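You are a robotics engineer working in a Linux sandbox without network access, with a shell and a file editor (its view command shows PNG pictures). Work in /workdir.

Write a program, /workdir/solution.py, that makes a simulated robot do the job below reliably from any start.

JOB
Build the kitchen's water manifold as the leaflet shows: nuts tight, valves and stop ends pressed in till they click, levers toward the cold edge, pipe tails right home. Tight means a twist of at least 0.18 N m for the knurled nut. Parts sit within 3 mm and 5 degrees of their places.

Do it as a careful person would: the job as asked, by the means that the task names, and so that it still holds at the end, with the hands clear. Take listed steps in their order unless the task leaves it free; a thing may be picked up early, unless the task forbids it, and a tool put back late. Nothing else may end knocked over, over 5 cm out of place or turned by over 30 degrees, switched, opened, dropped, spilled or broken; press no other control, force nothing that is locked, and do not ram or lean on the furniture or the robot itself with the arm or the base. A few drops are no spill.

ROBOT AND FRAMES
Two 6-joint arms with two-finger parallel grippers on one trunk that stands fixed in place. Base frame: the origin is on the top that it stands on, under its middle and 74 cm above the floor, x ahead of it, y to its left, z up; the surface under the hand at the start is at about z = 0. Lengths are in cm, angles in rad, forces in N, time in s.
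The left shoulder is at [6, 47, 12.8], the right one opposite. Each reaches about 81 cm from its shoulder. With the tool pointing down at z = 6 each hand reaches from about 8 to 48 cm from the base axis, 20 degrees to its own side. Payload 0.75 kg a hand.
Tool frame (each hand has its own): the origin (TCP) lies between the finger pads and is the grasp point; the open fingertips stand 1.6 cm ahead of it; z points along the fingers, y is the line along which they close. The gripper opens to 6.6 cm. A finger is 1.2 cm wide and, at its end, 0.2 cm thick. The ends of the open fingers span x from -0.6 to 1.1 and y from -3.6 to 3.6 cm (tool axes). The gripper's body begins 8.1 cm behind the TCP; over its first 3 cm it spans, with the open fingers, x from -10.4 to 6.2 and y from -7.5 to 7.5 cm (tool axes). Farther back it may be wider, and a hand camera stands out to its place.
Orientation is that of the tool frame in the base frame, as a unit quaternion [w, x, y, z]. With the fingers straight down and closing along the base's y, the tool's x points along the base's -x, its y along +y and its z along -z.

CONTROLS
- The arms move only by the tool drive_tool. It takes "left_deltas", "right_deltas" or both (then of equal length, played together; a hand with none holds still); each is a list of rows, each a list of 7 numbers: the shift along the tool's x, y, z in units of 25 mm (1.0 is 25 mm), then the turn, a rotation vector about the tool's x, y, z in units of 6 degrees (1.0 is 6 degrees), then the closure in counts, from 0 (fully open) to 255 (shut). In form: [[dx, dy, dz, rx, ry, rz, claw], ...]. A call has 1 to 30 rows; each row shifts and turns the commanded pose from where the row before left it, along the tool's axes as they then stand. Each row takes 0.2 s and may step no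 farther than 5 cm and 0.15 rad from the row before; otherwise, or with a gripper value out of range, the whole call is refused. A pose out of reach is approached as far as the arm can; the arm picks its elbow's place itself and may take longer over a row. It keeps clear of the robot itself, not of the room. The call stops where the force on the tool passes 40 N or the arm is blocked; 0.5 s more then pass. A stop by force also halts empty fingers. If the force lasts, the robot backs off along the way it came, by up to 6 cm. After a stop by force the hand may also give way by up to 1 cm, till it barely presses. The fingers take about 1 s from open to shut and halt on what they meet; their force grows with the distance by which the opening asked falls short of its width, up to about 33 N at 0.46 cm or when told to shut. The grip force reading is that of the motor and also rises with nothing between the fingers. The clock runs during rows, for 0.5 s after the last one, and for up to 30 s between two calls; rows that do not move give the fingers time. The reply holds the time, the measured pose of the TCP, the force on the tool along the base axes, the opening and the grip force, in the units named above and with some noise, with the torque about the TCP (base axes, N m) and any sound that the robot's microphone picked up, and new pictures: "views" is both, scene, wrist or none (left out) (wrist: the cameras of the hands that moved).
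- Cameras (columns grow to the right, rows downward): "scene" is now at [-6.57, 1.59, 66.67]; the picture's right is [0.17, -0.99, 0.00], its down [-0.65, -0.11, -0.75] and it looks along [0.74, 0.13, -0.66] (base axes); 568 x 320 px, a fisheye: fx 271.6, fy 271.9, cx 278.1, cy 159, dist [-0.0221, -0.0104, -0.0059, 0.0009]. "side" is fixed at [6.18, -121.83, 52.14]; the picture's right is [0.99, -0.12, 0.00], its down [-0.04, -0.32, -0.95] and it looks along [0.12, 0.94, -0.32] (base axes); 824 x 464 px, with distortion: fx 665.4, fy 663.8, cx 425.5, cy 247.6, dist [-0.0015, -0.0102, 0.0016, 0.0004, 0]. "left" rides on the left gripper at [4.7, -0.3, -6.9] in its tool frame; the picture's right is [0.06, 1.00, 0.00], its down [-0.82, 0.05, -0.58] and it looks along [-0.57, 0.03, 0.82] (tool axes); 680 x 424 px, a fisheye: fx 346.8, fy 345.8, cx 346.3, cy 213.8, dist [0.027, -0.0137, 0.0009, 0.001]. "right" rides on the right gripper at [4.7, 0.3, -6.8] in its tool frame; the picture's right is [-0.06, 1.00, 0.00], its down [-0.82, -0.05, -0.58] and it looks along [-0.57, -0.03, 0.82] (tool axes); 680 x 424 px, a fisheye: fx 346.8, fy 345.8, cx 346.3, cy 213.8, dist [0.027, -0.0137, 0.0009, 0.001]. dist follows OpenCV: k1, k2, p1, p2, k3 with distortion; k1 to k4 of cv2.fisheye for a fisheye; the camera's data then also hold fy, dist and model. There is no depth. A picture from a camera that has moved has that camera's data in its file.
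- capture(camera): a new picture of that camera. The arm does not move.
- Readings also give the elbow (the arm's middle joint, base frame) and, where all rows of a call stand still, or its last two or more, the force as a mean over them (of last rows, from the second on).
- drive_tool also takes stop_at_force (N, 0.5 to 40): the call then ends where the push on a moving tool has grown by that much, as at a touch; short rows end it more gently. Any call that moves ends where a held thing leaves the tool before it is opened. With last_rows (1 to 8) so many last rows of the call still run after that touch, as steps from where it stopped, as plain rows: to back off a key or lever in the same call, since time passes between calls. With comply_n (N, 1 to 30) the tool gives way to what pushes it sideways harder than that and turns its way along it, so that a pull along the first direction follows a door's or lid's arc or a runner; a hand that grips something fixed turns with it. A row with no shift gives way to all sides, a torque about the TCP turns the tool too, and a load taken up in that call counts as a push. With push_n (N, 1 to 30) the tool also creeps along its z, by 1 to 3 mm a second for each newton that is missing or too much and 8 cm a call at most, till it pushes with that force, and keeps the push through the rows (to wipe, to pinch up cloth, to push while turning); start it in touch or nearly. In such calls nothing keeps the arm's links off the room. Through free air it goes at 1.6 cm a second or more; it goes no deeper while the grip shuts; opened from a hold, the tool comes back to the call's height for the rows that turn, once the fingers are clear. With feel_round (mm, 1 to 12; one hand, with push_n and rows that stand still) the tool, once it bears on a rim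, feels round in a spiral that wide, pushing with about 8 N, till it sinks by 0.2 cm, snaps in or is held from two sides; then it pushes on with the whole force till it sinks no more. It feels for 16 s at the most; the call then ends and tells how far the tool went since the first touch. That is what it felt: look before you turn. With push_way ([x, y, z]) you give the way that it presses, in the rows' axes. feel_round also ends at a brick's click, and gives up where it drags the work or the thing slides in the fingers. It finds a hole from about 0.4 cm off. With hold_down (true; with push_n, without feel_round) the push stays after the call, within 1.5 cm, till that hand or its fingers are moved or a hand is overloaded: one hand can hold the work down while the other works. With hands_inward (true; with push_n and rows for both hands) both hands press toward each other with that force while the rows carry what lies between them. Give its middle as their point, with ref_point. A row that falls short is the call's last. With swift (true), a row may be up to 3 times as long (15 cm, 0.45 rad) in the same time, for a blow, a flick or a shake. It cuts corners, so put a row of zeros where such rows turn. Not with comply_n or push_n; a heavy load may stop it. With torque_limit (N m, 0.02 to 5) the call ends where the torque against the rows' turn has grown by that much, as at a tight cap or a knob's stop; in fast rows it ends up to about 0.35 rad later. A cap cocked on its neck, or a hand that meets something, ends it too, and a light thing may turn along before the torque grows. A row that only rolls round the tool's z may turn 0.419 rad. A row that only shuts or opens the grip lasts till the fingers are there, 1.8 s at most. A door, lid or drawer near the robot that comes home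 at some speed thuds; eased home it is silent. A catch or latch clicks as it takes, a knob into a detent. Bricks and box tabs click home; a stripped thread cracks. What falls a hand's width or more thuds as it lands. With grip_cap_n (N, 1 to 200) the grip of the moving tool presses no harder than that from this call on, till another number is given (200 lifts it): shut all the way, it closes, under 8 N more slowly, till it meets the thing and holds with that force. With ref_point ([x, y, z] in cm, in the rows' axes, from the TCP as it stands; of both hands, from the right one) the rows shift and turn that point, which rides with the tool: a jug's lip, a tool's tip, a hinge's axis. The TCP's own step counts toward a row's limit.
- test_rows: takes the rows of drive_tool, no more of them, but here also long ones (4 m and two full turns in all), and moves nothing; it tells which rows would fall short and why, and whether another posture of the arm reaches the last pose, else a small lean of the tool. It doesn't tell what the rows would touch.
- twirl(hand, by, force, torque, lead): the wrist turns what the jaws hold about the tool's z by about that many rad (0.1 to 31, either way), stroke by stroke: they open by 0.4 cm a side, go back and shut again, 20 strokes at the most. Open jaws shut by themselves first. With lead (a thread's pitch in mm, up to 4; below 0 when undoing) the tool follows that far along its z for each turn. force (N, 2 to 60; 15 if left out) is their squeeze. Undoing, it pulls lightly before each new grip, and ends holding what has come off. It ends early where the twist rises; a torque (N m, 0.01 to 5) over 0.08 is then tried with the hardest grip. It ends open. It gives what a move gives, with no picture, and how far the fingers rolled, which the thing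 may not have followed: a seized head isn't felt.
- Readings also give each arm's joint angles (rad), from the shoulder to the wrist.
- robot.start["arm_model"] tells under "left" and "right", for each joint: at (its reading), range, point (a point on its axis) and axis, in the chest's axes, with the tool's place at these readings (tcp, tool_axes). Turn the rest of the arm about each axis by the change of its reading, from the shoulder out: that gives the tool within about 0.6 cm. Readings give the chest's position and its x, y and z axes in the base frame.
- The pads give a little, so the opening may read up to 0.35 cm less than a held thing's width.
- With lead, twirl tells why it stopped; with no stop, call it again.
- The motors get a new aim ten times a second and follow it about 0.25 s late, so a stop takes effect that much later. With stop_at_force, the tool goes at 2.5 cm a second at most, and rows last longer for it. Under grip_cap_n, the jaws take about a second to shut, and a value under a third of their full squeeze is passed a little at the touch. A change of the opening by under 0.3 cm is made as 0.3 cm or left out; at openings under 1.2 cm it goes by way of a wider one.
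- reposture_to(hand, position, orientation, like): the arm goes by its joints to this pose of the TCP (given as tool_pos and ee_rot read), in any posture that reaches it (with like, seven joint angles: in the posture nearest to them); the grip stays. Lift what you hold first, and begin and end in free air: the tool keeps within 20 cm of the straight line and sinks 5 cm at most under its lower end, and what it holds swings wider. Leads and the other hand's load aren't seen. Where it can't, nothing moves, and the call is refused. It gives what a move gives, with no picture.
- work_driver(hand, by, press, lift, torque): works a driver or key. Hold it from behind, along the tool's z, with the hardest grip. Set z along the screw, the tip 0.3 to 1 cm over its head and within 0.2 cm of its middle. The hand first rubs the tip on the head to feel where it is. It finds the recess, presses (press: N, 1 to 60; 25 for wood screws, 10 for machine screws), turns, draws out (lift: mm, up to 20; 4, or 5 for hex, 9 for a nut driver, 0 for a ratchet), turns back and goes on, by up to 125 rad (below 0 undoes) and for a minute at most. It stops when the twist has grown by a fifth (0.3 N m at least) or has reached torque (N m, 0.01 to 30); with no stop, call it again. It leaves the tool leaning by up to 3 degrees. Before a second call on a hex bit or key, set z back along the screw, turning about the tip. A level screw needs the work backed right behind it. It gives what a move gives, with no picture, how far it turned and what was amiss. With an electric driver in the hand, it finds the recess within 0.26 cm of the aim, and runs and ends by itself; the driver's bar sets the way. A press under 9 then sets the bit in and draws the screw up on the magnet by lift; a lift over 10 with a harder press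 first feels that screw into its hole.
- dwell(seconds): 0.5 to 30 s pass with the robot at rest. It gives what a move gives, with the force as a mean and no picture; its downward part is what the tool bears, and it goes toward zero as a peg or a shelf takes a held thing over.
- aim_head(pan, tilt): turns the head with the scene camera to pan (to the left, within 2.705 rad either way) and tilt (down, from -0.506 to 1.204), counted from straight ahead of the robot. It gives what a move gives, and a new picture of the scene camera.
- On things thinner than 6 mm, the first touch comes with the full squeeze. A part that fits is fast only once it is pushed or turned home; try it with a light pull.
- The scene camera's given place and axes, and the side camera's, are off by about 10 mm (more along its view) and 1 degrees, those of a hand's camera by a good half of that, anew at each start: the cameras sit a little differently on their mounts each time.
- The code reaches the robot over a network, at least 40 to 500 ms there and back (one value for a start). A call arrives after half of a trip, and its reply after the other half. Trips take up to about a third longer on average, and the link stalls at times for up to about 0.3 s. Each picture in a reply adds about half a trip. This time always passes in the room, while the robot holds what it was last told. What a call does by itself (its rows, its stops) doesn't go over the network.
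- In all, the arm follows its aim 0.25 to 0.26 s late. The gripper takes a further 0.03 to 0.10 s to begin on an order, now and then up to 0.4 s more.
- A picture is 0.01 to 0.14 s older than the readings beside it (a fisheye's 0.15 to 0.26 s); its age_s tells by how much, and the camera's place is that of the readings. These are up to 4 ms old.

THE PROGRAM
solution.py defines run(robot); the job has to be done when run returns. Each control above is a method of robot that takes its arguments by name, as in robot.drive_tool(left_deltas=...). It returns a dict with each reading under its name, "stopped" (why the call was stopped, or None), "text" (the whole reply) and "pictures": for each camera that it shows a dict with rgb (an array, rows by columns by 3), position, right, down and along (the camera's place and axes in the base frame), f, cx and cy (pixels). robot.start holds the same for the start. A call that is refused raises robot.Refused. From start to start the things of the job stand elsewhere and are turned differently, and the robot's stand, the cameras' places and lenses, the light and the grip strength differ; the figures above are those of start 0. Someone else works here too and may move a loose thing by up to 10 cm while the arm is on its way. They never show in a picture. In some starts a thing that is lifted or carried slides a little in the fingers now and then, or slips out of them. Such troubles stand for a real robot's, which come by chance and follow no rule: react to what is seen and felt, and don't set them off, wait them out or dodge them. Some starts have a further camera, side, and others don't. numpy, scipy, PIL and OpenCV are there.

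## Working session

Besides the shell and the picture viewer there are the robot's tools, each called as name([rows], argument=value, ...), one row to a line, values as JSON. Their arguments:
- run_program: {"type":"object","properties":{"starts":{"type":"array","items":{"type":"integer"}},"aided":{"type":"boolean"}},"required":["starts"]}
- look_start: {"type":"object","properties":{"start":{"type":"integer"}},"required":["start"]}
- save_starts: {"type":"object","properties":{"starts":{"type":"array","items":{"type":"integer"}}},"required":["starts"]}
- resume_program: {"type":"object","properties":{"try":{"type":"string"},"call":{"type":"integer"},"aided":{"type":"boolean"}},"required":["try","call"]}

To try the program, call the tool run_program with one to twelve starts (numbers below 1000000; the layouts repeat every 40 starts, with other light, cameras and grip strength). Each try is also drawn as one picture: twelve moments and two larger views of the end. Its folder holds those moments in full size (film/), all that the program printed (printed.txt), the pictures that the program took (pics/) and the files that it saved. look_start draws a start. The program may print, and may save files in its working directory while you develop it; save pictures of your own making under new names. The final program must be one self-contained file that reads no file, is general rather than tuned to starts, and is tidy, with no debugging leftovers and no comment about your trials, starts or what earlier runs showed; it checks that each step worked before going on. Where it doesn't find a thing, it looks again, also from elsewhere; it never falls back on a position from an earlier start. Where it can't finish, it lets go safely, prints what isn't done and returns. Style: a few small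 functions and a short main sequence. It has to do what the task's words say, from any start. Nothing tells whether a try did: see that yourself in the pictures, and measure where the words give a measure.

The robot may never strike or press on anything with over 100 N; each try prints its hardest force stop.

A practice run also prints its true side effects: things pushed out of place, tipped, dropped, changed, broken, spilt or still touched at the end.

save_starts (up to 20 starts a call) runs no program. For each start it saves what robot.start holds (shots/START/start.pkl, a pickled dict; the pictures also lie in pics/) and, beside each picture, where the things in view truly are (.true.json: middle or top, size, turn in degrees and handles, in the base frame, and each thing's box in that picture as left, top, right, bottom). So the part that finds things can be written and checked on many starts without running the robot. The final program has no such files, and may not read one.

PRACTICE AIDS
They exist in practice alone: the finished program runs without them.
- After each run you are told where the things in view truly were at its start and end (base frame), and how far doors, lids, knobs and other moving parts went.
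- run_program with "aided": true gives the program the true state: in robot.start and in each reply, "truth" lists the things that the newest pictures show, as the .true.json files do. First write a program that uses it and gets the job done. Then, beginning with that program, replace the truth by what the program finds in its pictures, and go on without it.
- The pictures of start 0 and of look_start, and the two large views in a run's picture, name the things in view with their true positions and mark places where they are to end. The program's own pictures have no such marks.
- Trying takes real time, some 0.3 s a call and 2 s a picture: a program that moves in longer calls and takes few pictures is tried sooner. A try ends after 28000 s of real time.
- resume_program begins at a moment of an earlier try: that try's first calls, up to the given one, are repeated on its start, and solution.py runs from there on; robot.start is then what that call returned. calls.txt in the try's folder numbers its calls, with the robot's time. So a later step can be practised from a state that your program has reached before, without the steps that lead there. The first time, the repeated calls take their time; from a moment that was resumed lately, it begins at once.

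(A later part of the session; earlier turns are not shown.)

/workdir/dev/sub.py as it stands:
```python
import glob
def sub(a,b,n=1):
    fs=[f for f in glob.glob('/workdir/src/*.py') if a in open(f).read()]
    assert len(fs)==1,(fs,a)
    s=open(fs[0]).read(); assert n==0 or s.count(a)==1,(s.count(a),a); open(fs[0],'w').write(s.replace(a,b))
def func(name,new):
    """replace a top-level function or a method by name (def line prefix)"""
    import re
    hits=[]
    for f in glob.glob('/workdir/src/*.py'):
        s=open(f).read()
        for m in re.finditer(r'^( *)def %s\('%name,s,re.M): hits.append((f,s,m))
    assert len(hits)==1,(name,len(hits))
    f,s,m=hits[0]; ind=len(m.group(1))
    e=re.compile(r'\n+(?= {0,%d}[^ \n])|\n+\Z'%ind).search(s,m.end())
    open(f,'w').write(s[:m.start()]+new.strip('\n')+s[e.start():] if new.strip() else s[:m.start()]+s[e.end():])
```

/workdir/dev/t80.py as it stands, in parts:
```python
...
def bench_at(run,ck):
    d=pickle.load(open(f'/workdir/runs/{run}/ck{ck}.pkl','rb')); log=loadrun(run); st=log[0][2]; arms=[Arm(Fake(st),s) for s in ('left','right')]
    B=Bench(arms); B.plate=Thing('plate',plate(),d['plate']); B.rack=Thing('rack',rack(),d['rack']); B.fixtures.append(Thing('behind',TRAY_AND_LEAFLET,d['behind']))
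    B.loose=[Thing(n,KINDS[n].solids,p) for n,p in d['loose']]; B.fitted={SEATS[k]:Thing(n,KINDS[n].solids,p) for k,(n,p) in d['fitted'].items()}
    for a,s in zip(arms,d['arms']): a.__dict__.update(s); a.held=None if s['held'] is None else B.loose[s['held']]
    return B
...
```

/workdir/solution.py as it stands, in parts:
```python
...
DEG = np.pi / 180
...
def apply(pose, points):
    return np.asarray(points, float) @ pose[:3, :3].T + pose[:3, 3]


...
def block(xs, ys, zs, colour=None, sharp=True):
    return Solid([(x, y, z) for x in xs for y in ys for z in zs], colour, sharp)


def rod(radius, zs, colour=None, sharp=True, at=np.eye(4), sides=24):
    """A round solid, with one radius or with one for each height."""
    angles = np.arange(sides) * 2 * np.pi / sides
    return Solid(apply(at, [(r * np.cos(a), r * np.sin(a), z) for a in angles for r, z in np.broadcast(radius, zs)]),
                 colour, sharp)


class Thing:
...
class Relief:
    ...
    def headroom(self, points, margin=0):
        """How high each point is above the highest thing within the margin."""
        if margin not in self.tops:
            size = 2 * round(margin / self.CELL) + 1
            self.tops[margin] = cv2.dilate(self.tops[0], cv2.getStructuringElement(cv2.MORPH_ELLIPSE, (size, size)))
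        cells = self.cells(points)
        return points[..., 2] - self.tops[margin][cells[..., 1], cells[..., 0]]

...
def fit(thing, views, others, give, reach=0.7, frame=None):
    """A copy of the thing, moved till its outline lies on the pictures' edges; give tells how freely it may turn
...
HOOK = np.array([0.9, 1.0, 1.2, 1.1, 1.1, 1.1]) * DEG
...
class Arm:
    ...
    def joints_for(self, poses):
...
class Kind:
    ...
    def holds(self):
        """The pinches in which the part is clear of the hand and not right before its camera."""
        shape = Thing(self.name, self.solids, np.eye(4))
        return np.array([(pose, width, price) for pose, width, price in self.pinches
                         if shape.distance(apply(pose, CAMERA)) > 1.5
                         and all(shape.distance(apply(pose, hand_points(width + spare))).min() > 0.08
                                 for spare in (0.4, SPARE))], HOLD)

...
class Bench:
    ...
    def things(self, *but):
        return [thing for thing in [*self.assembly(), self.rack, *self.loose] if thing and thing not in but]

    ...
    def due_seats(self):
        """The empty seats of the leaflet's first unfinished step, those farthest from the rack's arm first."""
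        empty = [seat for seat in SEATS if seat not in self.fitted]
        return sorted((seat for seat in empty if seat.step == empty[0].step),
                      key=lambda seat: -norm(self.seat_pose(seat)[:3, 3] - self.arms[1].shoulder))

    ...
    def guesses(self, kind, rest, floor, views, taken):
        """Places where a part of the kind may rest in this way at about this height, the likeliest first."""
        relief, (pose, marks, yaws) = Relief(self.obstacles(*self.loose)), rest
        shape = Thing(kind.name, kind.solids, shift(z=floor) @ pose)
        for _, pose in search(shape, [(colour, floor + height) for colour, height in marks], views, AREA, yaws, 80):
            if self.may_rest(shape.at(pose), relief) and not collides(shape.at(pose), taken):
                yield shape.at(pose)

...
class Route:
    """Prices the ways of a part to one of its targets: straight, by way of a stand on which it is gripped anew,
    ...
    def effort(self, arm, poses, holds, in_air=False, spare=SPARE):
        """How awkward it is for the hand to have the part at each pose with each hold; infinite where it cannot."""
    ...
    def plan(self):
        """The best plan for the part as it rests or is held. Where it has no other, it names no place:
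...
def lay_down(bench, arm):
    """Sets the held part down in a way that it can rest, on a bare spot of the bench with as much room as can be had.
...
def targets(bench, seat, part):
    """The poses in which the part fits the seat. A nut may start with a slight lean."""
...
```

```bash
cd /workdir; awk 'length>124{print FNR": "$0}' solution.py
```

```text
248:               block((-5.4, 5.4), (-1, 1), (0.9, 0.92), "white"), rod(0.35, (1.4, 1.41), "hole"), rod(0.35, (0.89, 0.9), "hole")]
259: LEVER = [block((-0.35, 0.35), (-2.35, -1.8), (2.15, 4.75), "white"), block((-0.35, 0.35), (-1.8, -1.2), (2.5, 3.3), "white", False)]
490:         turned = (cv2.warpAffine(pattern, cv2.getRotationMatrix2D((half, half), -yaw / DEG, 1), pattern.shape) for yaw in yaws)
693:             hook = np.maximum(HOOK, abs(away)) * np.where(abs(away) > 0.2 * DEG, np.sign(away), np.where(self.lead > 0, -1, 1))
929:             "right": [(27, -48, 85), (27, -35, 90), (27, -22, 80), (24, -6, 60), (32, -12, -30), (25, -24, 35), (29, -40, 10)]}
1015:         return np.array([pose for pose in poses if relief.headroom(apply(pose, points), margin).min() > -0.1]).reshape(-1, 4, 4)
1066:             for guess, roll in product(islice(self.guesses(kind, rest, floor, views, self.things(self.rack, self.plate)), 2), rolls):
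1138:         sure = np.linalg.solve(seen.certainty + np.diag([1, 1, 1, 600, 600, 1]), seen.certainty @ gap(whole.pose, seen.pose))
1152:                 behind = [Thing("host", [solid for solid in host.solids if solid not in rim], mouth.pose), *self.things(host)]
1207:         costs += np.interp(room, (0, 0.15, 0.35), (1.6, 0.4, 0)) + 0.02 * abs(arm.joints_for(tools)[..., 5]) + holds["price"]
1235:             costs = np.minimum(costs, (self.effort(arm, self.stands, self.kind.holds[able]) + onward[able]).min(1, initial=np.inf))
1361:     goals = np.array([facing(middle(valve), ahead + swing, 0.15 - back, 17, roll, 0.34 + back) for swing, roll, back in ways])
1381:             goals = np.array([arm.within_reach(facing(np.array([x, y, 0]), azimuth * DEG, 0.1, 34)) for x, y, azimuth in spots])
1435:     """Poses in which a part may truly rest when it seems from afar to rest as it does, and the support that rules them out."""
```

```bash
cd /workdir/dev; cat > _e.py <<'EOF'
from sub import *
sub('''(0.9, 0.92), "white"), rod(0.35, (1.4, 1.41), "hole"), rod(0.35, (0.89, 0.9), "hole")]''','''(0.9, 0.92), "white"),
              rod(0.35, (1.4, 1.41), "hole"), rod(0.35, (0.89, 0.9), "hole")]''')
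sub('''(2.15, 4.75), "white"), block(''','''(2.15, 4.75), "white"),
         block(''')
sub('''-yaw / DEG, 1), pattern.shape) for yaw in yaws)''','''-yaw / DEG, 1), pattern.shape)
                  for yaw in yaws)''')
sub('''            hook = np.maximum(HOOK, abs(away)) * np.where(abs(away) > 0.2 * DEG, np.sign(away), np.where(self.lead > 0, -1, 1))
''','''            sense = np.where(abs(away) > 0.2 * DEG, np.sign(away), np.where(self.lead > 0, -1, 1))
            hook = sense * np.maximum(HOOK, abs(away))
''')
sub('''(25, -24, 35), (29, -40, 10)]}''','''(25, -24, 35),
                      (29, -40, 10)]}''')
sub('''        return np.array([pose for pose in poses if relief.headroom(apply(pose, points), margin).min() > -0.1]).reshape(-1, 4, 4)''',
'''        clear = [pose for pose in poses if relief.headroom(apply(pose, points), margin).min() > -0.1]
        return np.array(clear).reshape(-1, 4, 4)''')
sub('''            for guess, roll in product(islice(self.guesses(kind, rest, floor, views, self.things(self.rack, self.plate)), 2), rolls):''',
'''            guesses = self.guesses(kind, rest, floor, views, self.things(self.rack, self.plate))
            for guess, roll in product(islice(guesses, 2), rolls):''')
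sub('''[1, 1, 1, 600, 600, 1]), seen.certainty @''','''[1, 1, 1, 600, 600, 1]),
                               seen.certainty @''')
sub('''                behind = [Thing("host", [solid for solid in host.solids if solid not in rim], mouth.pose), *self.things(host)]
                seen = fit(mouth, [view], behind,''','''                body = Thing("host", [solid for solid in host.solids if solid not in rim], mouth.pose)
                seen = fit(mouth, [view], [body, *self.things(host)],''')
sub(''' + 0.02 * abs(arm.joints_for(tools)[..., 5]) + holds["price"]
        costs += self.whim''',''' + 0.02 * abs(arm.joints_for(tools)[..., 5])
        costs += holds["price"] + self.whim''')
sub('''            costs = np.minimum(costs, (self.effort(arm, self.stands, self.kind.holds[able]) + onward[able]).min(1, initial=np.inf))''',
'''            ways = self.effort(arm, self.stands, self.kind.holds[able]) + onward[able]
            costs = np.minimum(costs, ways.min(1, initial=np.inf))''')
sub('''17, roll, 0.34 + back) for swing''','''17, roll, 0.34 + back)
                      for swing''')
sub('''0.1, 34)) for x, y, azimuth in spots])''','''0.1, 34))
                              for x, y, azimuth in spots])''')
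sub('''    """Poses in which a part may truly rest when it seems from afar to rest as it does, and the support that rules them out."""''',
'''    """Poses that look from afar like the part's own, and the support that rules them out."""''')
EOF
python3 _e.py; python3 final.py; export OMP_NUM_THREADS=1; timeout 200 python3 plan40.py 5 27 & timeout 250 python3 t42.py 043_start325:f; wait; cat > _a.py <<'EOF'
from t80 import *
import lib; lib.note=lambda *a:None
B=bench_at('043_start328',663); part=[p for p in B.loose if p.name=='blue valve'][0]
_,arm,hold,place,_=Route(B,part,targets(B,B.due_seats()[0],part)).plan()
arm.held,arm.hold,arm.width=part,hold['pose'],hold['width']; arm.opening=2.5
lib.travel=lambda b,a,g:print('travel',g); arm.settle=lambda *a:None; lib.sink=lambda a,g,f:print('part',g@inv(arm.hold)); lib.release=lambda *a:None
lib.lay_down(B,arm)
EOF
python3 _a.py; cd ..; rm -rf src_c16; cp -r src src_c16; cp solution.py final_044.py
```

```text
undefined set()
unused {'__init__', '_'}
1892 lines, longest 129
5 6s red:0.8r8 red:0.8r8 red:0.8r8 blu:2.6rHl0 sto:0.8r8 pip:1.1r16 pip:1.1r16 pip:1.1r16
27 6s red:2.5r24 blu:1.8r16 blu:3.7rHl0 pip:2.0r24 pip:1.7r16 pip:0.7r8
043_start325 64 60s was {'stop end': 1} now {'stop end': 1} [('pipe', [38.3, -27.3, 4.3], np.float64(0.66), np.float64(1.0)), ('blue valve', [26.5, -44.1, 1.2], np.float64(0.58), np.float64(0.0))]
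travel [[ -0.86   0.49  -0.14  29.02]
 [  0.44   0.85   0.27 -47.26]
 [  0.25   0.17  -0.95   9.04]
 [  0.     0.     0.     1.  ]]
part [[  0.17  -0.47   0.87  23.65]
 [  0.3   -0.81  -0.5  -44.  ]
 [  0.94   0.34   0.     1.27]
 [  0.     0.     0.     1.  ]]
```

run_program(starts=[334,337,338,340,341,351,354,357,360,362,369,371])

```text
start 334: the program ran to its end; ended at 2003 s after 991 calls; force stops 0; side effects: none; picture: runs/044_start334/film.png
truly, at the start (base frame, cm): manifold wall plate middle [25.9, 8.3, 2.7], turned 15.0 degrees; hot manifold middle [27.5, 40.1, 3.4], turned -90.0 degrees; cold manifold middle [20.7, 40.1, 3.4], turned -90.0 degrees; pipe tail middle [26.5, -27.9, 4.3], turned 180.0 degrees; pipe tail middle [26.5, -33.3, 4.3], turned 180.0 degrees; pipe tail middle [32.9, -11.7, 4.3], turned 180.0 degrees; pipe tail middle [32.9, -17.1, 4.3], turned 180.0 degrees; pipe tail middle [32.9, -22.5, 4.3], turned 180.0 degrees; pipe tail middle [32.9, -27.9, 4.3], turned 180.0 degrees; bridge clamp middle [34.5, 46.1, 1.5], turned -90.0 degrees; bridge clamp middle [43.3, 49.8, 1.1], turned -124.0 degrees; red stem valve middle [19.5, -11.7, 4.2], turned -90.0 degrees; red stem valve middle [19.5, -17.1, 4.2], turned -90.0 degrees; red stem valve middle [19.5, -22.5, 4.2], turned -90.0 degrees; stop end middle [20.1, -27.9, 2.7], turned 180.0 degrees; blue stem valve middle [22.7, -43.3, 1.1], turned -178.0 degrees
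truly, at the end (base frame, cm): manifold wall plate middle [25.7, 8.5, 2.7], turned 15.0 degrees; hot manifold middle [23.0, 12.0, 3.5], turned 15.0 degrees; cold manifold middle [25.1, 4.3, 3.5], turned 15.0 degrees; pipe tail middle [22.3, 11.7, 11.8], turned 133.0 degrees; pipe tail middle [29.0, 5.4, 11.8], turned 11.0 degrees; pipe tail middle [27.0, 13.1, 11.8], turned 177.0 degrees; pipe tail middle [19.7, 2.9, 11.8], turned -176.0 degrees; pipe tail middle [17.6, 10.5, 11.8], turned -129.0 degrees; pipe tail middle [24.4, 4.1, 11.8], turned 11.0 degrees; bridge clamp middle [36.2, 11.3, 3.8], turned -75.0 degrees; bridge clamp middle [15.2, 5.7, 3.8], turned 105.0 degrees; red stem valve middle [27.1, 12.5, 7.3], turned 17.0 degrees; red stem valve middle [22.4, 11.2, 7.3], turned 15.0 degrees; red stem valve middle [17.8, 10.0, 7.3], turned 15.0 degrees; stop end middle [33.7, 6.5, 5.8], turned -90.0 degrees; blue stem valve middle [19.9, 2.3, 7.3], turned 13.0 degrees
The manifold is built.

start 337: the program ran to its end; ended at 1965 s after 1053 calls; force stops 0; side effects: none; picture: runs/044_start337/film.png
truly, at the start (base frame, cm): manifold wall plate middle [31.0, -5.5, 2.7], turned -84.0 degrees; hot manifold middle [32.5, 25.1, 3.4], turned -90.0 degrees; cold manifold middle [25.7, 25.1, 3.4], turned -90.0 degrees; pipe tail middle [31.5, -42.9, 4.3], turned 180.0 degrees; pipe tail middle [31.5, -48.3, 4.3], turned 180.0 degrees; pipe tail middle [37.9, -26.7, 4.3], turned 180.0 degrees; pipe tail middle [37.9, -32.1, 4.3], turned 180.0 degrees; pipe tail middle [37.9, -37.5, 4.3], turned 180.0 degrees; pipe tail middle [37.9, -42.9, 4.3], turned 180.0 degrees; bridge clamp middle [42.2, 27.7, 1.5], turned -20.0 degrees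; bridge clamp middle [48.3, 37.1, 1.1], turned -161.0 degrees; red stem valve middle [24.5, -26.7, 4.2], turned -90.0 degrees; red stem valve middle [24.5, -32.1, 4.2], turned -90.0 degrees; red stem valve middle [24.5, -37.5, 4.2], turned -90.0 degrees; stop end middle [25.1, -42.9, 2.7], turned 180.0 degrees; blue stem valve middle [20.6, -52.1, 1.3], turned -10.0 degrees
truly, at the end (base frame, cm): manifold wall plate middle [31.0, -5.5, 2.7], turned -84.0 degrees; hot manifold middle [34.8, -3.5, 3.5], turned -84.0 degrees; cold manifold middle [26.9, -4.4, 3.6], turned -84.0 degrees; pipe tail middle [27.4, -8.4, 11.8], turned -127.0 degrees; pipe tail middle [35.2, -7.6, 11.8], turned -137.0 degrees; pipe tail middle [34.1, 2.0, 11.8], turned -167.0 degrees; pipe tail middle [34.7, -2.8, 11.8], turned -129.0 degrees; pipe tail middle [26.8, -3.7, 11.8], turned -145.0 degrees; pipe tail middle [26.3, 1.1, 11.8], turned -122.0 degrees; bridge clamp middle [29.9, 5.2, 3.8], turned 6.0 degrees; bridge clamp middle [32.3, -16.3, 3.8], turned 6.0 degrees; red stem valve middle [33.6, 1.9, 7.3], turned -84.0 degrees; red stem valve middle [34.2, -2.9, 7.3], turned -83.0 degrees; red stem valve middle [34.7, -7.6, 7.3], turned -84.0 degrees; stop end middle [27.9, -13.2, 5.8], turned -124.0 degrees; blue stem valve middle [26.8, -8.5, 7.3], turned -83.0 degrees
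The manifold is built.

start 338: the program ran to its end; ended at 2369 s after 999 calls; force stops 0; side effects: none; picture: runs/044_start338/film.png
truly, at the start (base frame, cm): manifold wall plate middle [31.7, 3.5, 2.7], turned -83.0 degrees; hot manifold middle [27.5, 35.1, 3.4], turned -90.0 degrees; cold manifold middle [20.7, 35.1, 3.4], turned -90.0 degrees; pipe tail middle [26.5, -32.9, 4.3], turned 180.0 degrees; pipe tail middle [26.5, -38.3, 4.3], turned 180.0 degrees; pipe tail middle [32.9, -16.7, 4.3], turned 180.0 degrees; pipe tail middle [32.9, -22.1, 4.3], turned 180.0 degrees; pipe tail middle [32.9, -27.5, 4.3], turned 180.0 degrees; pipe tail middle [32.9, -32.9, 4.3], turned 180.0 degrees; bridge clamp middle [34.5, 41.1, 1.5], turned -90.0 degrees; bridge clamp middle [41.3, 47.7, 1.1], turned -81.0 degrees; red stem valve middle [19.5, -16.7, 4.2], turned -90.0 degrees; red stem valve middle [19.5, -22.1, 4.2], turned -90.0 degrees; red stem valve middle [19.5, -27.5, 4.2], turned -90.0 degrees; stop end middle [20.1, -32.9, 2.7], turned 180.0 degrees; blue stem valve middle [22.2, -48.0, 1.1], turned -165.0 degrees
truly, at the end (base frame, cm): manifold wall plate middle [31.6, 3.5, 2.7], turned -83.0 degrees; hot manifold middle [35.4, 5.5, 3.5], turned -84.0 degrees; cold manifold middle [27.5, 4.6, 3.5], turned -83.0 degrees; pipe tail middle [34.7, 10.8, 11.8], turned -80.0 degrees; pipe tail middle [35.9, 1.5, 11.8], turned 61.0 degrees; pipe tail middle [27.9, 0.6, 11.8], turned -152.0 degrees; pipe tail middle [27.4, 5.4, 11.8], turned 65.0 degrees; pipe tail middle [26.8, 10.1, 11.8], turned -121.0 degrees; pipe tail middle [35.3, 6.2, 11.8], turned -134.0 degrees; bridge clamp middle [30.3, 14.2, 3.8], turned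 6.0 degrees; bridge clamp middle [32.8, -7.2, 3.8], turned -174.0 degrees; red stem valve middle [34.8, 6.2, 7.3], turned -84.0 degrees; red stem valve middle [35.3, 1.4, 7.3], turned -84.0 degrees; red stem valve middle [34.2, 10.9, 7.3], turned -82.0 degrees; stop end middle [28.5, -4.2, 5.8], turned -159.0 degrees; blue stem valve middle [27.4, 0.5, 7.3], turned -82.0 degrees
The manifold is built.

start 340: the program ran to its end; ended at 2226 s after 1027 calls; force stops 0; side effects: none; picture: runs/044_start340/film.png
truly, at the start (base frame, cm): manifold wall plate middle [29.9, 2.2, 2.7], turned -11.0 degrees; hot manifold middle [32.5, 35.1, 3.4], turned -90.0 degrees; cold manifold middle [23.7, 41.9, 3.4], turned -107.0 degrees; pipe tail middle [31.5, -32.9, 4.3], turned 180.0 degrees; pipe tail middle [31.5, -38.3, 4.3], turned 180.0 degrees; pipe tail middle [37.9, -16.7, 4.3], turned 180.0 degrees; pipe tail middle [37.9, -22.1, 4.3], turned 180.0 degrees; pipe tail middle [37.9, -27.5, 4.3], turned 180.0 degrees; pipe tail middle [37.9, -32.9, 4.3], turned 180.0 degrees; bridge clamp middle [48.1, 46.7, 1.1], turned 164.0 degrees; bridge clamp middle [48.0, 38.3, 1.1], turned -24.0 degrees; red stem valve middle [24.5, -16.7, 4.2], turned -90.0 degrees; red stem valve middle [24.5, -22.1, 4.2], turned -90.0 degrees; red stem valve middle [24.5, -27.5, 4.2], turned -90.0 degrees; stop end middle [25.1, -32.9, 2.7], turned 180.0 degrees; blue stem valve middle [24.4, -45.0, 1.4], turned 60.0 degrees
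truly, at the end (base frame, cm): manifold wall plate middle [28.4, 4.0, 2.7], turned -4.0 degrees; hot manifold middle [27.0, 8.0, 3.5], turned -4.0 degrees; cold manifold middle [26.5, 0.2, 3.5], turned -4.0 degrees; pipe tail middle [25.7, 0.2, 11.8], turned -128.0 degrees; pipe tail middle [21.5, 8.4, 11.8], turned 53.0 degrees; pipe tail middle [31.0, 7.7, 11.8], turned 174.0 degrees; pipe tail middle [30.5, -0.1, 11.8], turned -13.0 degrees; pipe tail middle [20.9, 0.5, 11.8], turned -130.0 degrees; pipe tail middle [26.3, 8.1, 11.8], turned -154.0 degrees; bridge clamp middle [17.7, 4.7, 3.8], turned 86.0 degrees; bridge clamp middle [39.2, 3.3, 3.8], turned -94.0 degrees; red stem valve middle [31.0, 7.2, 7.3], turned -4.0 degrees; red stem valve middle [26.2, 7.5, 7.3], turned -4.0 degrees; red stem valve middle [21.5, 7.9, 7.3], turned -2.0 degrees; stop end middle [35.3, -0.4, 5.8], turned -19.0 degrees; blue stem valve middle [20.9, 0.0, 7.3], turned -6.0 degrees
The manifold is built.

start 341: the program ran to its end; ended at 2024 s after 1058 calls; force stops 0; side effects: none; picture: runs/044_start341/film.png
truly, at the start (base frame, cm): manifold wall plate middle [30.3, 1.9, 2.7], turned 171.0 degrees; hot manifold middle [32.5, 35.1, 3.4], turned -90.0 degrees; cold manifold middle [23.1, 34.4, 3.4], turned -96.0 degrees; pipe tail middle [31.3, -32.8, 4.3], turned 180.0 degrees; pipe tail middle [31.3, -38.2, 4.3], turned 180.0 degrees; pipe tail middle [37.8, -16.6, 4.3], turned 180.0 degrees; pipe tail middle [37.7, -22.0, 4.3], turned 180.0 degrees; pipe tail middle [37.7, -27.4, 4.3], turned 180.0 degrees; pipe tail middle [37.7, -32.8, 4.3], turned 180.0 degrees; bridge clamp middle [40.6, 44.2, 1.5], turned 91.0 degrees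; bridge clamp middle [48.4, 48.9, 0.7], turned 121.0 degrees; red stem valve middle [24.4, -16.6, 4.2], turned -90.0 degrees; red stem valve middle [24.4, -22.0, 4.2], turned -90.0 degrees; red stem valve middle [24.4, -27.4, 4.2], turned -90.0 degrees; stop end middle [24.9, -32.8, 2.7], turned 180.0 degrees; blue stem valve middle [28.4, -49.9, 1.1], turned -128.0 degrees
truly, at the end (base frame, cm): manifold wall plate middle [28.3, 4.1, 2.7], turned 180.0 degrees; hot manifold middle [29.9, 0.1, 3.6], turned 180.0 degrees; cold manifold middle [29.9, 8.1, 3.5], turned 180.0 degrees; pipe tail middle [30.6, 0.1, 11.8], turned 160.0 degrees; pipe tail middle [35.4, 0.0, 11.8], turned -139.0 degrees; pipe tail middle [35.4, 7.9, 11.8], turned -131.0 degrees; pipe tail middle [25.8, 0.1, 11.8], turned -178.0 degrees; pipe tail middle [25.9, 8.1, 11.8], turned -137.0 degrees; pipe tail middle [30.7, 8.1, 11.8], turned -135.0 degrees; bridge clamp middle [17.5, 4.1, 3.8], turned 89.0 degrees; bridge clamp middle [39.1, 4.1, 3.8], turned 90.0 degrees; red stem valve middle [30.6, 0.6, 7.3], turned 180.0 degrees; red stem valve middle [25.8, 0.7, 7.3], turned -179.0 degrees; red stem valve middle [35.4, 0.6, 7.3], turned -180.0 degrees; stop end middle [21.1, 8.1, 5.8], turned -2.0 degrees; blue stem valve middle [25.9, 8.6, 7.3], turned 180.0 degrees
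The manifold is built.

start 351: the program ran to its end; ended at 2774 s after 1180 calls; force stops 0; side effects: none; picture: runs/044_start351/film.png
truly, at the start (base frame, cm): manifold wall plate middle [33.0, -1.0, 2.7], turned 92.0 degrees; hot manifold middle [32.5, 30.1, 3.4], turned -90.0 degrees; cold manifold middle [25.7, 30.1, 3.4], turned -90.0 degrees; pipe tail middle [31.5, -37.9, 4.3], turned 180.0 degrees; pipe tail middle [31.5, -43.3, 4.3], turned 180.0 degrees; pipe tail middle [37.9, -21.7, 4.3], turned 180.0 degrees; pipe tail middle [37.9, -27.1, 4.3], turned 180.0 degrees; pipe tail middle [37.9, -32.5, 4.3], turned 180.0 degrees; pipe tail middle [37.9, -37.9, 4.3], turned 180.0 degrees; bridge clamp middle [39.5, 36.1, 1.5], turned -90.0 degrees; bridge clamp middle [44.9, 44.9, 1.1], turned -88.0 degrees; red stem valve middle [24.5, -21.7, 4.2], turned -90.0 degrees; red stem valve middle [24.5, -27.1, 4.2], turned -90.0 degrees; red stem valve middle [24.5, -32.5, 4.2], turned -90.0 degrees; stop end middle [25.1, -37.9, 2.7], turned 180.0 degrees; blue stem valve middle [30.8, -53.1, 1.1], turned 1.0 degrees
truly, at the end (base frame, cm): manifold wall plate middle [33.0, -1.0, 2.7], turned 92.0 degrees; hot manifold middle [29.1, -2.7, 3.6], turned 92.0 degrees; cold manifold middle [37.1, -2.4, 3.6], turned 92.0 degrees; pipe tail middle [37.2, -8.0, 11.8], turned -146.0 degrees; pipe tail middle [36.9, 1.6, 11.8], turned 24.0 degrees; pipe tail middle [28.9, 1.3, 11.8], turned -32.0 degrees; pipe tail middle [29.1, -3.5, 11.8], turned -153.0 degrees; pipe tail middle [29.3, -8.3, 11.8], turned -144.0 degrees; pipe tail middle [37.1, -3.1, 11.8], turned 9.0 degrees; bridge clamp middle [32.5, 9.8, 3.8], turned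 2.0 degrees; bridge clamp middle [33.4, -11.7, 3.8], turned -178.0 degrees; red stem valve middle [29.8, -8.3, 7.3], turned 92.0 degrees; red stem valve middle [29.6, -3.5, 7.3], turned 91.0 degrees; red stem valve middle [29.4, 1.3, 7.3], turned 92.0 degrees; stop end middle [28.7, 6.1, 5.8], turned 79.0 degrees; blue stem valve middle [37.8, -7.9, 7.3], turned 91.0 degrees
Trying again: no hot manifold is to be had
Trying again: no hot manifold is to be had
Trying again: the fingers missed the nut
The manifold is built.

start 354: the program ran to its end; ended at 2003 s after 1072 calls; force stops 0; side effects: none; picture: runs/044_start354/film.png
truly, at the start (base frame, cm): manifold wall plate middle [31.6, 1.0, 2.7], turned -9.0 degrees; hot manifold middle [32.5, 35.1, 3.4], turned -90.0 degrees; cold manifold middle [28.4, 39.6, 3.3], turned 90.0 degrees; pipe tail middle [31.5, -32.9, 4.3], turned 180.0 degrees; pipe tail middle [31.5, -38.3, 4.3], turned 180.0 degrees; pipe tail middle [37.9, -16.7, 4.3], turned 180.0 degrees; pipe tail middle [37.9, -22.1, 4.3], turned 180.0 degrees; pipe tail middle [37.9, -27.5, 4.3], turned 180.0 degrees; pipe tail middle [37.9, -32.9, 4.3], turned 180.0 degrees; bridge clamp middle [39.8, 49.5, 1.1], turned -55.0 degrees; bridge clamp middle [47.1, 37.4, 1.1], turned 147.0 degrees; red stem valve middle [24.5, -16.7, 4.2], turned -90.0 degrees; red stem valve middle [24.5, -22.1, 4.2], turned -90.0 degrees; red stem valve middle [24.5, -27.5, 4.2], turned -90.0 degrees; stop end middle [25.1, -32.9, 2.7], turned 180.0 degrees; blue stem valve middle [25.4, -49.0, 1.1], turned -28.0 degrees
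truly, at the end (base frame, cm): manifold wall plate middle [29.6, 3.2, 2.7], turned -1.0 degrees; hot manifold middle [28.1, 7.2, 3.6], turned -2.0 degrees; cold manifold middle [27.9, -0.7, 3.5], turned -1.0 degrees; pipe tail middle [22.6, 7.4, 11.8], turned 10.0 degrees; pipe tail middle [32.1, -0.8, 11.8], turned -78.0 degrees; pipe tail middle [32.2, 7.1, 11.8], turned -158.0 degrees; pipe tail middle [27.1, -0.7, 11.8], turned -166.0 degrees; pipe tail middle [27.3, 7.2, 11.8], turned -122.0 degrees; pipe tail middle [22.4, -0.6, 11.8], turned -123.0 degrees; bridge clamp middle [18.9, 3.4, 3.8], turned -91.0 degrees; bridge clamp middle [40.5, 2.8, 3.8], turned -91.0 degrees; red stem valve middle [32.1, 6.6, 7.3], turned -4.0 degrees; red stem valve middle [22.6, 6.8, 7.3], turned -1.0 degrees; red stem valve middle [27.3, 6.7, 7.3], turned -1.0 degrees; stop end middle [36.8, -0.9, 5.8], turned -38.0 degrees; blue stem valve middle [22.3, -1.1, 7.3], turned -4.0 degrees
Trying again: the hot manifold has slid in the fingers
The manifold is built.

start 357: the program ran to its end; ended at 2695 s after 1126 calls; force stops 0; side effects: none; picture: runs/044_start357/film.png
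truly, at the start (base frame, cm): manifold wall plate middle [29.5, 9.5, 2.7], turned -83.0 degrees; hot manifold middle [27.5, 40.1, 3.4], turned -90.0 degrees; cold manifold middle [20.7, 40.1, 3.4], turned -90.0 degrees; pipe tail middle [26.5, -27.9, 4.3], turned 180.0 degrees; pipe tail middle [26.5, -33.3, 4.3], turned 180.0 degrees; pipe tail middle [32.9, -11.7, 4.3], turned 180.0 degrees; pipe tail middle [32.9, -17.1, 4.3], turned 180.0 degrees; pipe tail middle [32.9, -22.5, 4.3], turned 180.0 degrees; pipe tail middle [32.9, -27.9, 4.3], turned 180.0 degrees; bridge clamp middle [33.8, 50.8, 1.1], turned 105.0 degrees; bridge clamp middle [42.1, 49.9, 0.7], turned -69.0 degrees; red stem valve middle [19.5, -11.7, 4.2], turned -90.0 degrees; red stem valve middle [19.5, -17.1, 4.2], turned -90.0 degrees; red stem valve middle [19.5, -22.5, 4.2], turned -90.0 degrees; stop end middle [20.1, -27.9, 2.7], turned 180.0 degrees; blue stem valve middle [18.6, -41.7, 1.1], turned -8.0 degrees
truly, at the end (base frame, cm): manifold wall plate middle [29.5, 9.5, 2.7], turned -83.0 degrees; hot manifold middle [33.3, 11.5, 3.5], turned -83.0 degrees; cold manifold middle [25.4, 10.6, 3.6], turned -83.0 degrees; pipe tail middle [24.6, 15.9, 11.9], turned -100.0 degrees; pipe tail middle [33.1, 12.1, 11.8], turned 141.0 degrees; pipe tail middle [32.5, 17.1, 11.8], turned -178.0 degrees; pipe tail middle [25.3, 11.3, 11.8], turned -32.0 degrees; pipe tail middle [33.7, 7.3, 11.8], turned -46.0 degrees; pipe tail middle [25.8, 6.6, 11.8], turned 63.0 degrees; bridge clamp middle [30.7, -1.3, 3.8], turned 7.0 degrees; bridge clamp middle [28.2, 20.1, 3.8], turned 7.0 degrees; red stem valve middle [32.0, 17.0, 7.3], turned -82.0 degrees; red stem valve middle [32.6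, 12.2, 7.3], turned -84.0 degrees; red stem valve middle [33.2, 7.4, 7.3], turned -83.0 degrees; stop end middle [26.4, 1.8, 5.8], turned -159.0 degrees; blue stem valve middle [25.3, 6.5, 7.3], turned -82.0 degrees
Trying again: the cold manifold slipped out of the fingers
The manifold is built.

start 360: the program ran to its end; ended at 2276 s after 1153 calls; force stops 0; side effects: none; picture: runs/044_start360/film.png
truly, at the start (base frame, cm): manifold wall plate middle [31.2, 7.5, 2.7], turned -86.0 degrees; hot manifold middle [27.5, 40.1, 3.4], turned -90.0 degrees; cold manifold middle [20.2, 38.4, 3.4], turned 79.0 degrees; pipe tail middle [26.5, -27.9, 4.3], turned 180.0 degrees; pipe tail middle [26.5, -33.3, 4.3], turned 180.0 degrees; pipe tail middle [32.9, -11.7, 4.3], turned 180.0 degrees; pipe tail middle [32.9, -17.1, 4.3], turned 180.0 degrees; pipe tail middle [32.9, -22.5, 4.3], turned 180.0 degrees; pipe tail middle [32.9, -27.9, 4.3], turned 180.0 degrees; bridge clamp middle [39.2, 46.0, 1.1], turned -179.0 degrees; bridge clamp middle [39.5, 54.9, 1.1], turned -96.0 degrees; red stem valve middle [19.5, -11.7, 4.2], turned -90.0 degrees; red stem valve middle [19.5, -17.1, 4.2], turned -90.0 degrees; red stem valve middle [19.5, -22.5, 4.2], turned -90.0 degrees; stop end middle [20.1, -27.9, 2.7], turned 180.0 degrees; blue stem valve middle [19.9, -38.4, 1.1], turned 49.0 degrees
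truly, at the end (base frame, cm): manifold wall plate middle [31.1, 7.5, 2.7], turned -87.0 degrees; hot manifold middle [35.0, 9.3, 3.5], turned -87.0 degrees; cold manifold middle [27.1, 8.8, 3.5], turned -86.0 degrees; pipe tail middle [34.9, 9.9, 11.8], turned 147.0 degrees; pipe tail middle [27.2, 4.8, 11.8], turned 139.0 degrees; pipe tail middle [34.6, 14.9, 11.8], turned 177.0 degrees; pipe tail middle [35.2, 5.1, 11.8], turned -152.0 degrees; pipe tail middle [26.7, 14.4, 11.8], turned 21.0 degrees; pipe tail middle [26.9, 9.4, 11.8], turned -171.0 degrees; bridge clamp middle [31.7, -3.4, 3.8], turned 3.0 degrees; bridge clamp middle [30.6, 18.2, 3.8], turned -177.0 degrees; red stem valve middle [34.1, 14.8, 7.3], turned -87.0 degrees; red stem valve middle [34.7, 5.2, 7.3], turned -86.0 degrees; red stem valve middle [34.4, 10.0, 7.3], turned -86.0 degrees; stop end middle [27.6, 0.0, 5.8], turned -160.0 degrees; blue stem valve middle [26.7, 4.8, 7.3], turned -86.0 degrees
Trying again: the red valve has slid in the fingers
The manifold is built.

start 362: the program ran to its end; ended at 2531 s after 1258 calls; force stops 1, the hardest at 43 N; side effects: none; picture: runs/044_start362/film.png
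truly, at the start (base frame, cm): manifold wall plate middle [22.6, 9.5, 2.7], turned 175.0 degrees; hot manifold middle [27.5, 40.1, 3.4], turned -90.0 degrees; cold manifold middle [20.7, 40.1, 3.4], turned -90.0 degrees; pipe tail middle [26.5, -27.9, 4.3], turned 180.0 degrees; pipe tail middle [26.5, -33.3, 4.3], turned 180.0 degrees; pipe tail middle [32.9, -11.7, 4.3], turned 180.0 degrees; pipe tail middle [32.9, -17.1, 4.3], turned 180.0 degrees; pipe tail middle [32.9, -22.5, 4.3], turned 180.0 degrees; pipe tail middle [32.9, -27.9, 4.3], turned 180.0 degrees; bridge clamp middle [33.7, 30.3, 1.1], turned 74.0 degrees; bridge clamp middle [39.9, 46.1, 1.5], turned -90.0 degrees; red stem valve middle [16.9, -3.9, 1.1], turned -128.0 degrees; red stem valve middle [19.5, -17.1, 4.2], turned -90.0 degrees; red stem valve middle [19.5, -22.5, 4.2], turned -90.0 degrees; stop end middle [20.1, -27.9, 2.7], turned 180.0 degrees; blue stem valve middle [14.8, -34.1, 1.3], turned -26.0 degrees
truly, at the end (base frame, cm): manifold wall plate middle [22.5, 9.5, 2.7], turned 175.0 degrees; hot manifold middle [23.8, 5.5, 3.5], turned 175.0 degrees; cold manifold middle [24.4, 13.5, 3.5], turned 175.0 degrees; pipe tail middle [20.4, 13.8, 11.8], turned 168.0 degrees; pipe tail middle [29.3, 5.0, 11.8], turned 114.0 degrees; pipe tail middle [29.9, 13.0, 11.8], turned -175.0 degrees; pipe tail middle [24.5, 5.4, 11.8], turned -163.0 degrees; pipe tail middle [19.7, 5.8, 11.8], turned -43.0 degrees; pipe tail middle [25.2, 13.4, 11.8], turned -49.0 degrees; bridge clamp middle [11.7, 10.6, 3.8], turned 85.0 degrees; bridge clamp middle [33.3, 8.7, 3.8], turned -95.0 degrees; red stem valve middle [19.8, 6.4, 7.3], turned 173.0 degrees; red stem valve middle [29.3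, 5.6, 7.3], turned 175.0 degrees; red stem valve middle [24.5, 5.9, 7.3], turned 175.0 degrees; stop end middle [14.9, 6.2, 5.8], turned 151.0 degrees; blue stem valve middle [20.4, 14.3, 7.3], turned 175.0 degrees
Trying again: the right arm met something
Trying again: the pipe has given way in the fingers
Trying again: the pipe is not where it was
The manifold is built.

start 369: the program ran to its end; ended at 1912 s after 1026 calls; force stops 0; side effects: none; picture: runs/044_start369/film.png
truly, at the start (base frame, cm): manifold wall plate middle [21.4, 8.5, 2.7], turned 73.0 degrees; hot manifold middle [27.5, 40.1, 3.4], turned -90.0 degrees; cold manifold middle [20.7, 40.1, 3.4], turned -90.0 degrees; pipe tail middle [26.5, -27.9, 4.3], turned 180.0 degrees; pipe tail middle [26.5, -33.3, 4.3], turned 180.0 degrees; pipe tail middle [32.9, -11.7, 4.3], turned 180.0 degrees; pipe tail middle [32.9, -17.1, 4.3], turned 180.0 degrees; pipe tail middle [32.9, -22.5, 4.3], turned 180.0 degrees; pipe tail middle [32.9, -27.9, 4.3], turned 180.0 degrees; bridge clamp middle [34.5, 46.1, 1.5], turned -90.0 degrees; bridge clamp middle [42.2, 53.5, 1.1], turned -104.0 degrees; red stem valve middle [19.5, -11.7, 4.2], turned -90.0 degrees; red stem valve middle [19.5, -17.1, 4.2], turned -90.0 degrees; red stem valve middle [19.5, -22.5, 4.2], turned -90.0 degrees; stop end middle [20.1, -27.9, 2.7], turned 180.0 degrees; blue stem valve middle [21.9, -42.8, 1.1], turned -120.0 degrees
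truly, at the end (base frame, cm): manifold wall plate middle [21.4, 8.5, 2.7], turned 73.0 degrees; hot manifold middle [17.0, 8.2, 3.5], turned 73.0 degrees; cold manifold middle [24.7, 5.9, 3.5], turned 73.0 degrees; pipe tail middle [18.2, 12.0, 11.8], turned -163.0 degrees; pipe tail middle [23.0, 0.6, 11.8], turned -136.0 degrees; pipe tail middle [24.5, 5.1, 11.8], turned -164.0 degrees; pipe tail middle [15.4, 2.9, 11.8], turned -141.0 degrees; pipe tail middle [16.8, 7.4, 11.8], turned -116.0 degrees; pipe tail middle [25.8, 9.6, 11.8], turned -122.0 degrees; bridge clamp middle [24.5, 19.0, 3.8], turned -17.0 degrees; bridge clamp middle [18.2, -1.7, 3.8], turned 163.0 degrees; red stem valve middle [15.9, 2.7, 7.3], turned 73.0 degrees; red stem valve middle [18.7, 11.9, 7.3], turned 74.0 degrees; red stem valve middle [17.3, 7.3, 7.3], turned 74.0 degrees; stop end middle [27.3, 14.3, 5.8], turned -47.0 degrees; blue stem valve middle [23.6, 0.4, 7.3], turned 74.0 degrees
Trying again: the clamp has slid in the fingers
Trying again: the clamp has slid in the fingers
Trying again: the blue valve has slid in the fingers
The manifold is built.

start 371: the program ran to its end; ended at 2292 s after 1186 calls; force stops 2, the hardest at 40 N; side effects: none; picture: runs/044_start371/film.png
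truly, at the start (base frame, cm): manifold wall plate middle [35.3, 3.6, 2.7], turned -77.0 degrees; hot manifold middle [32.5, 35.1, 3.4], turned -90.0 degrees; cold manifold middle [25.7, 35.1, 3.4], turned -90.0 degrees; pipe tail middle [31.5, -32.9, 4.3], turned 180.0 degrees; pipe tail middle [31.5, -38.3, 4.3], turned 180.0 degrees; pipe tail middle [37.9, -16.7, 4.3], turned 180.0 degrees; pipe tail middle [37.9, -22.1, 4.3], turned 180.0 degrees; pipe tail middle [37.9, -27.5, 4.3], turned 180.0 degrees; pipe tail middle [37.9, -32.9, 4.3], turned 180.0 degrees; bridge clamp middle [39.5, 41.1, 1.5], turned -90.0 degrees; bridge clamp middle [48.3, 38.8, 1.1], turned -179.0 degrees; red stem valve middle [24.5, -16.7, 4.2], turned -90.0 degrees; red stem valve middle [24.5, -22.1, 4.2], turned -90.0 degrees; red stem valve middle [24.5, -27.5, 4.2], turned -90.0 degrees; stop end middle [25.1, -32.9, 2.7], turned 180.0 degrees; blue stem valve middle [23.4, -45.3, 1.1], turned 60.0 degrees
truly, at the end (base frame, cm): manifold wall plate middle [35.3, 3.6, 2.7], turned -77.0 degrees; hot manifold middle [38.8, 5.9, 3.5], turned -77.0 degrees; cold manifold middle [31.0, 4.3, 3.6], turned -77.0 degrees; pipe tail middle [37.5, 11.2, 11.9], turned 136.0 degrees; pipe tail middle [29.8, 9.7, 11.8], turned 171.0 degrees; pipe tail middle [32.0, 0.3, 11.8], turned 52.0 degrees; pipe tail middle [39.6, 1.9, 11.8], turned -156.0 degrees; pipe tail middle [38.5, 6.5, 11.8], turned 159.0 degrees; pipe tail middle [30.9, 5.0, 11.8], turned 21.0 degrees; bridge clamp middle [32.9, 14.0, 3.8], turned 13.0 degrees; bridge clamp middle [37.6, -7.0, 3.8], turned 13.0 degrees; red stem valve middle [39.1, 1.8, 7.3], turned -78.0 degrees; red stem valve middle [38.1,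 6.5, 7.3], turned -76.0 degrees; red stem valve middle [37.0, 11.2, 7.4], turned -77.0 degrees; stop end middle [33.0, -4.4, 5.8], turned -150.0 degrees; blue stem valve middle [31.4, 0.2, 7.3], turned -79.0 degrees
Trying again: the pipe does not go in
The manifold is built.
```

```bash
cd /workdir; ls runs | grep '^044' ; md5sum solution.py final_044.py; wc -l solution.py
```

```text
044_start334
044_start337
044_start338
044_start340
044_start341
044_start351
044_start354
044_start357
044_start360
044_start362
044_start369
044_start371
581ab0c4e6672353f9fa1be32abaee18  solution.py
581ab0c4e6672353f9fa1be32abaee18  final_044.py
1892 solution.py
```

```bash
cd /workdir; ls runs/044_start357 runs/044_start357/film | head -60; cat runs/044_start357/printed.txt | tail -40
```

```text
runs/044_start357:
calls.txt
film
film.png
pics
printed.txt
solution.py

runs/044_start357/film:
00_0s.png
01_61s.png
02_126s.png
03_227s.png
04_396s.png
05_640s.png
06_932s.png
07_1158s.png
08_1435s.png
09_1860s.png
10_2286s.png
11_2695s.png
Trying again: the cold manifold slipped out of the fingers
The manifold is built.
```

View /workdir/runs/044_start357/film.png

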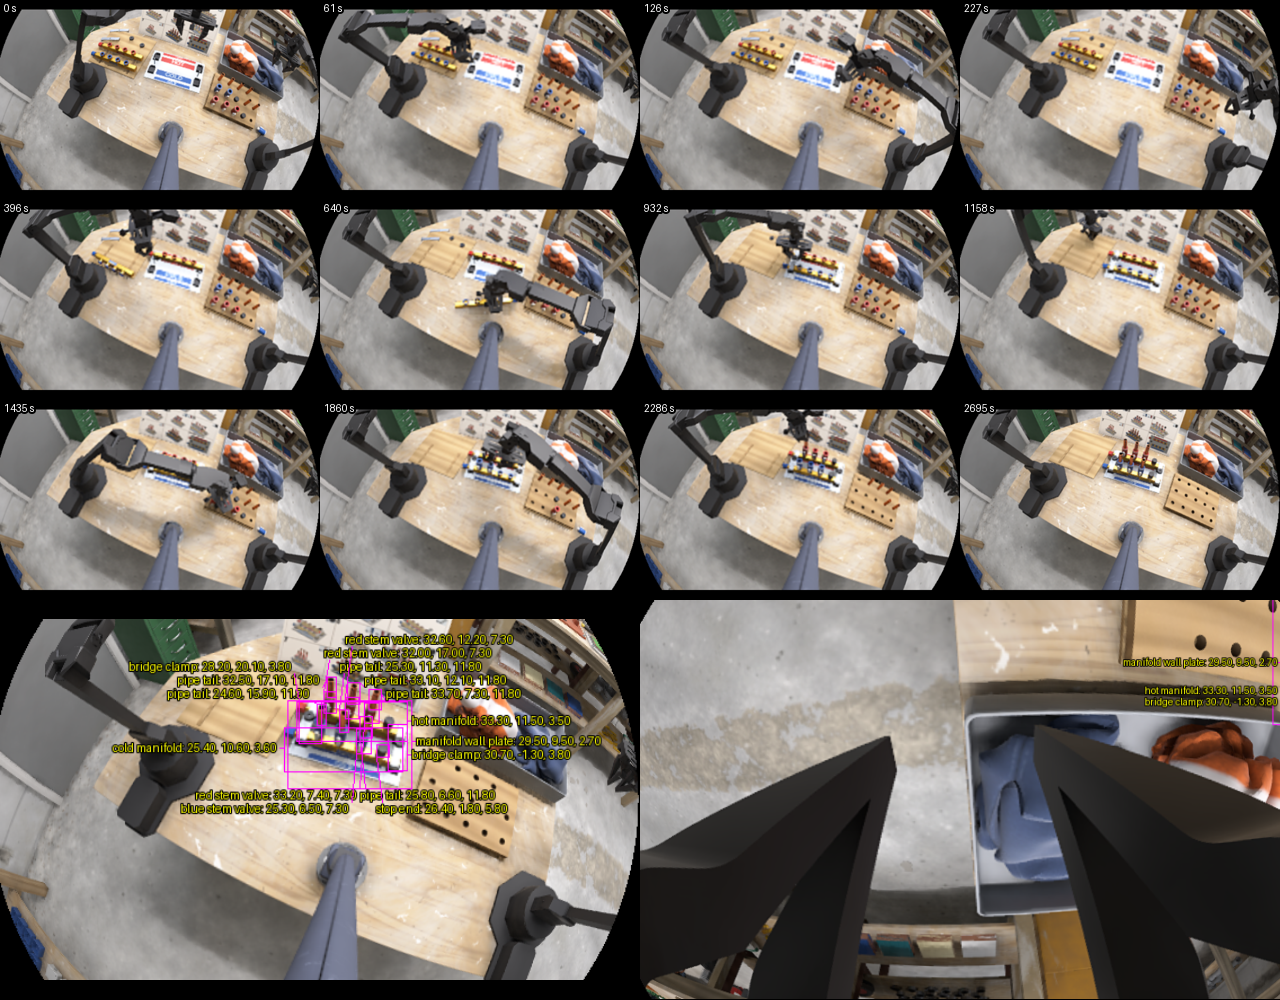

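```bash
cd /workdir; ls runs/044_start357/pics | tail -8; python3 - <<'E'
from PIL import Image
import glob
for d in sorted(glob.glob('runs/044_start*')):
    f=sorted(glob.glob(d+'/film/*.png'))[-1]
    print(f, Image.open(f).size, sorted(glob.glob(d+'/pics/*.png'))[-3:])
E
```

```text
959_left.json
959_left.png
968_left.json
968_left.png
980_left.json
980_left.png
996_left.json
996_left.png
runs/044_start334/film/11_2003s.png (640, 400) ['runs/044_start334/pics/983_right.png', 'runs/044_start334/pics/985_right.png', 'runs/044_start334/pics/999_right.png']
runs/044_start337/film/11_1965s.png (640, 400) ['runs/044_start337/pics/975_right.png', 'runs/044_start337/pics/977_right.png', 'runs/044_start337/pics/994_right.png']
runs/044_start338/film/11_2369s.png (640, 400) ['runs/044_start338/pics/986_right.png', 'runs/044_start338/pics/991_right.png', 'runs/044_start338/pics/995_right.png']
runs/044_start340/film/11_2226s.png (640, 400) ['runs/044_start340/pics/972_right.png', 'runs/044_start340/pics/980_right.png', 'runs/044_start340/pics/982_right.png']
runs/044_start341/film/11_2024s.png (640, 400) ['runs/044_start341/pics/987_right.png', 'runs/044_start341/pics/994_right.png', 'runs/044_start341/pics/996_right.png']
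runs/044_start351/film/11_2774s.png (640, 400) ['runs/044_start351/pics/981_right.png', 'runs/044_start351/pics/988_right.png', 'runs/044_start351/pics/990_right.png']
runs/044_start354/film/11_2003s.png (640, 400) ['runs/044_start354/pics/981_right.png', 'runs/044_start354/pics/985_right.png', 'runs/044_start354/pics/999_right.png']
runs/044_start357/film/11_2695s.png (640, 400) ['runs/044_start357/pics/968_left.png', 'runs/044_start357/pics/980_left.png', 'runs/044_start357/pics/996_left.png']
runs/044_start360/film/11_2276s.png (640, 400) ['runs/044_start360/pics/982_right.png', 'runs/044_start360/pics/984_right.png', 'runs/044_start360/pics/998_right.png']
runs/044_start362/film/11_2531s.png (640, 400) ['runs/044_start362/pics/970_right.png', 'runs/044_start362/pics/978_right.png', 'runs/044_start362/pics/989_right.png']
runs/044_start369/film/11_1912s.png (640, 400) ['runs/044_start369/pics/985_right.png', 'runs/044_start369/pics/995_right.png', 'runs/044_start369/pics/997_right.png']
runs/044_start371/film/11_2292s.png (640, 400) ['runs/044_start371/pics/988_right.png', 'runs/044_start371/pics/995_right.png', 'runs/044_start371/pics/997_right.png']
```

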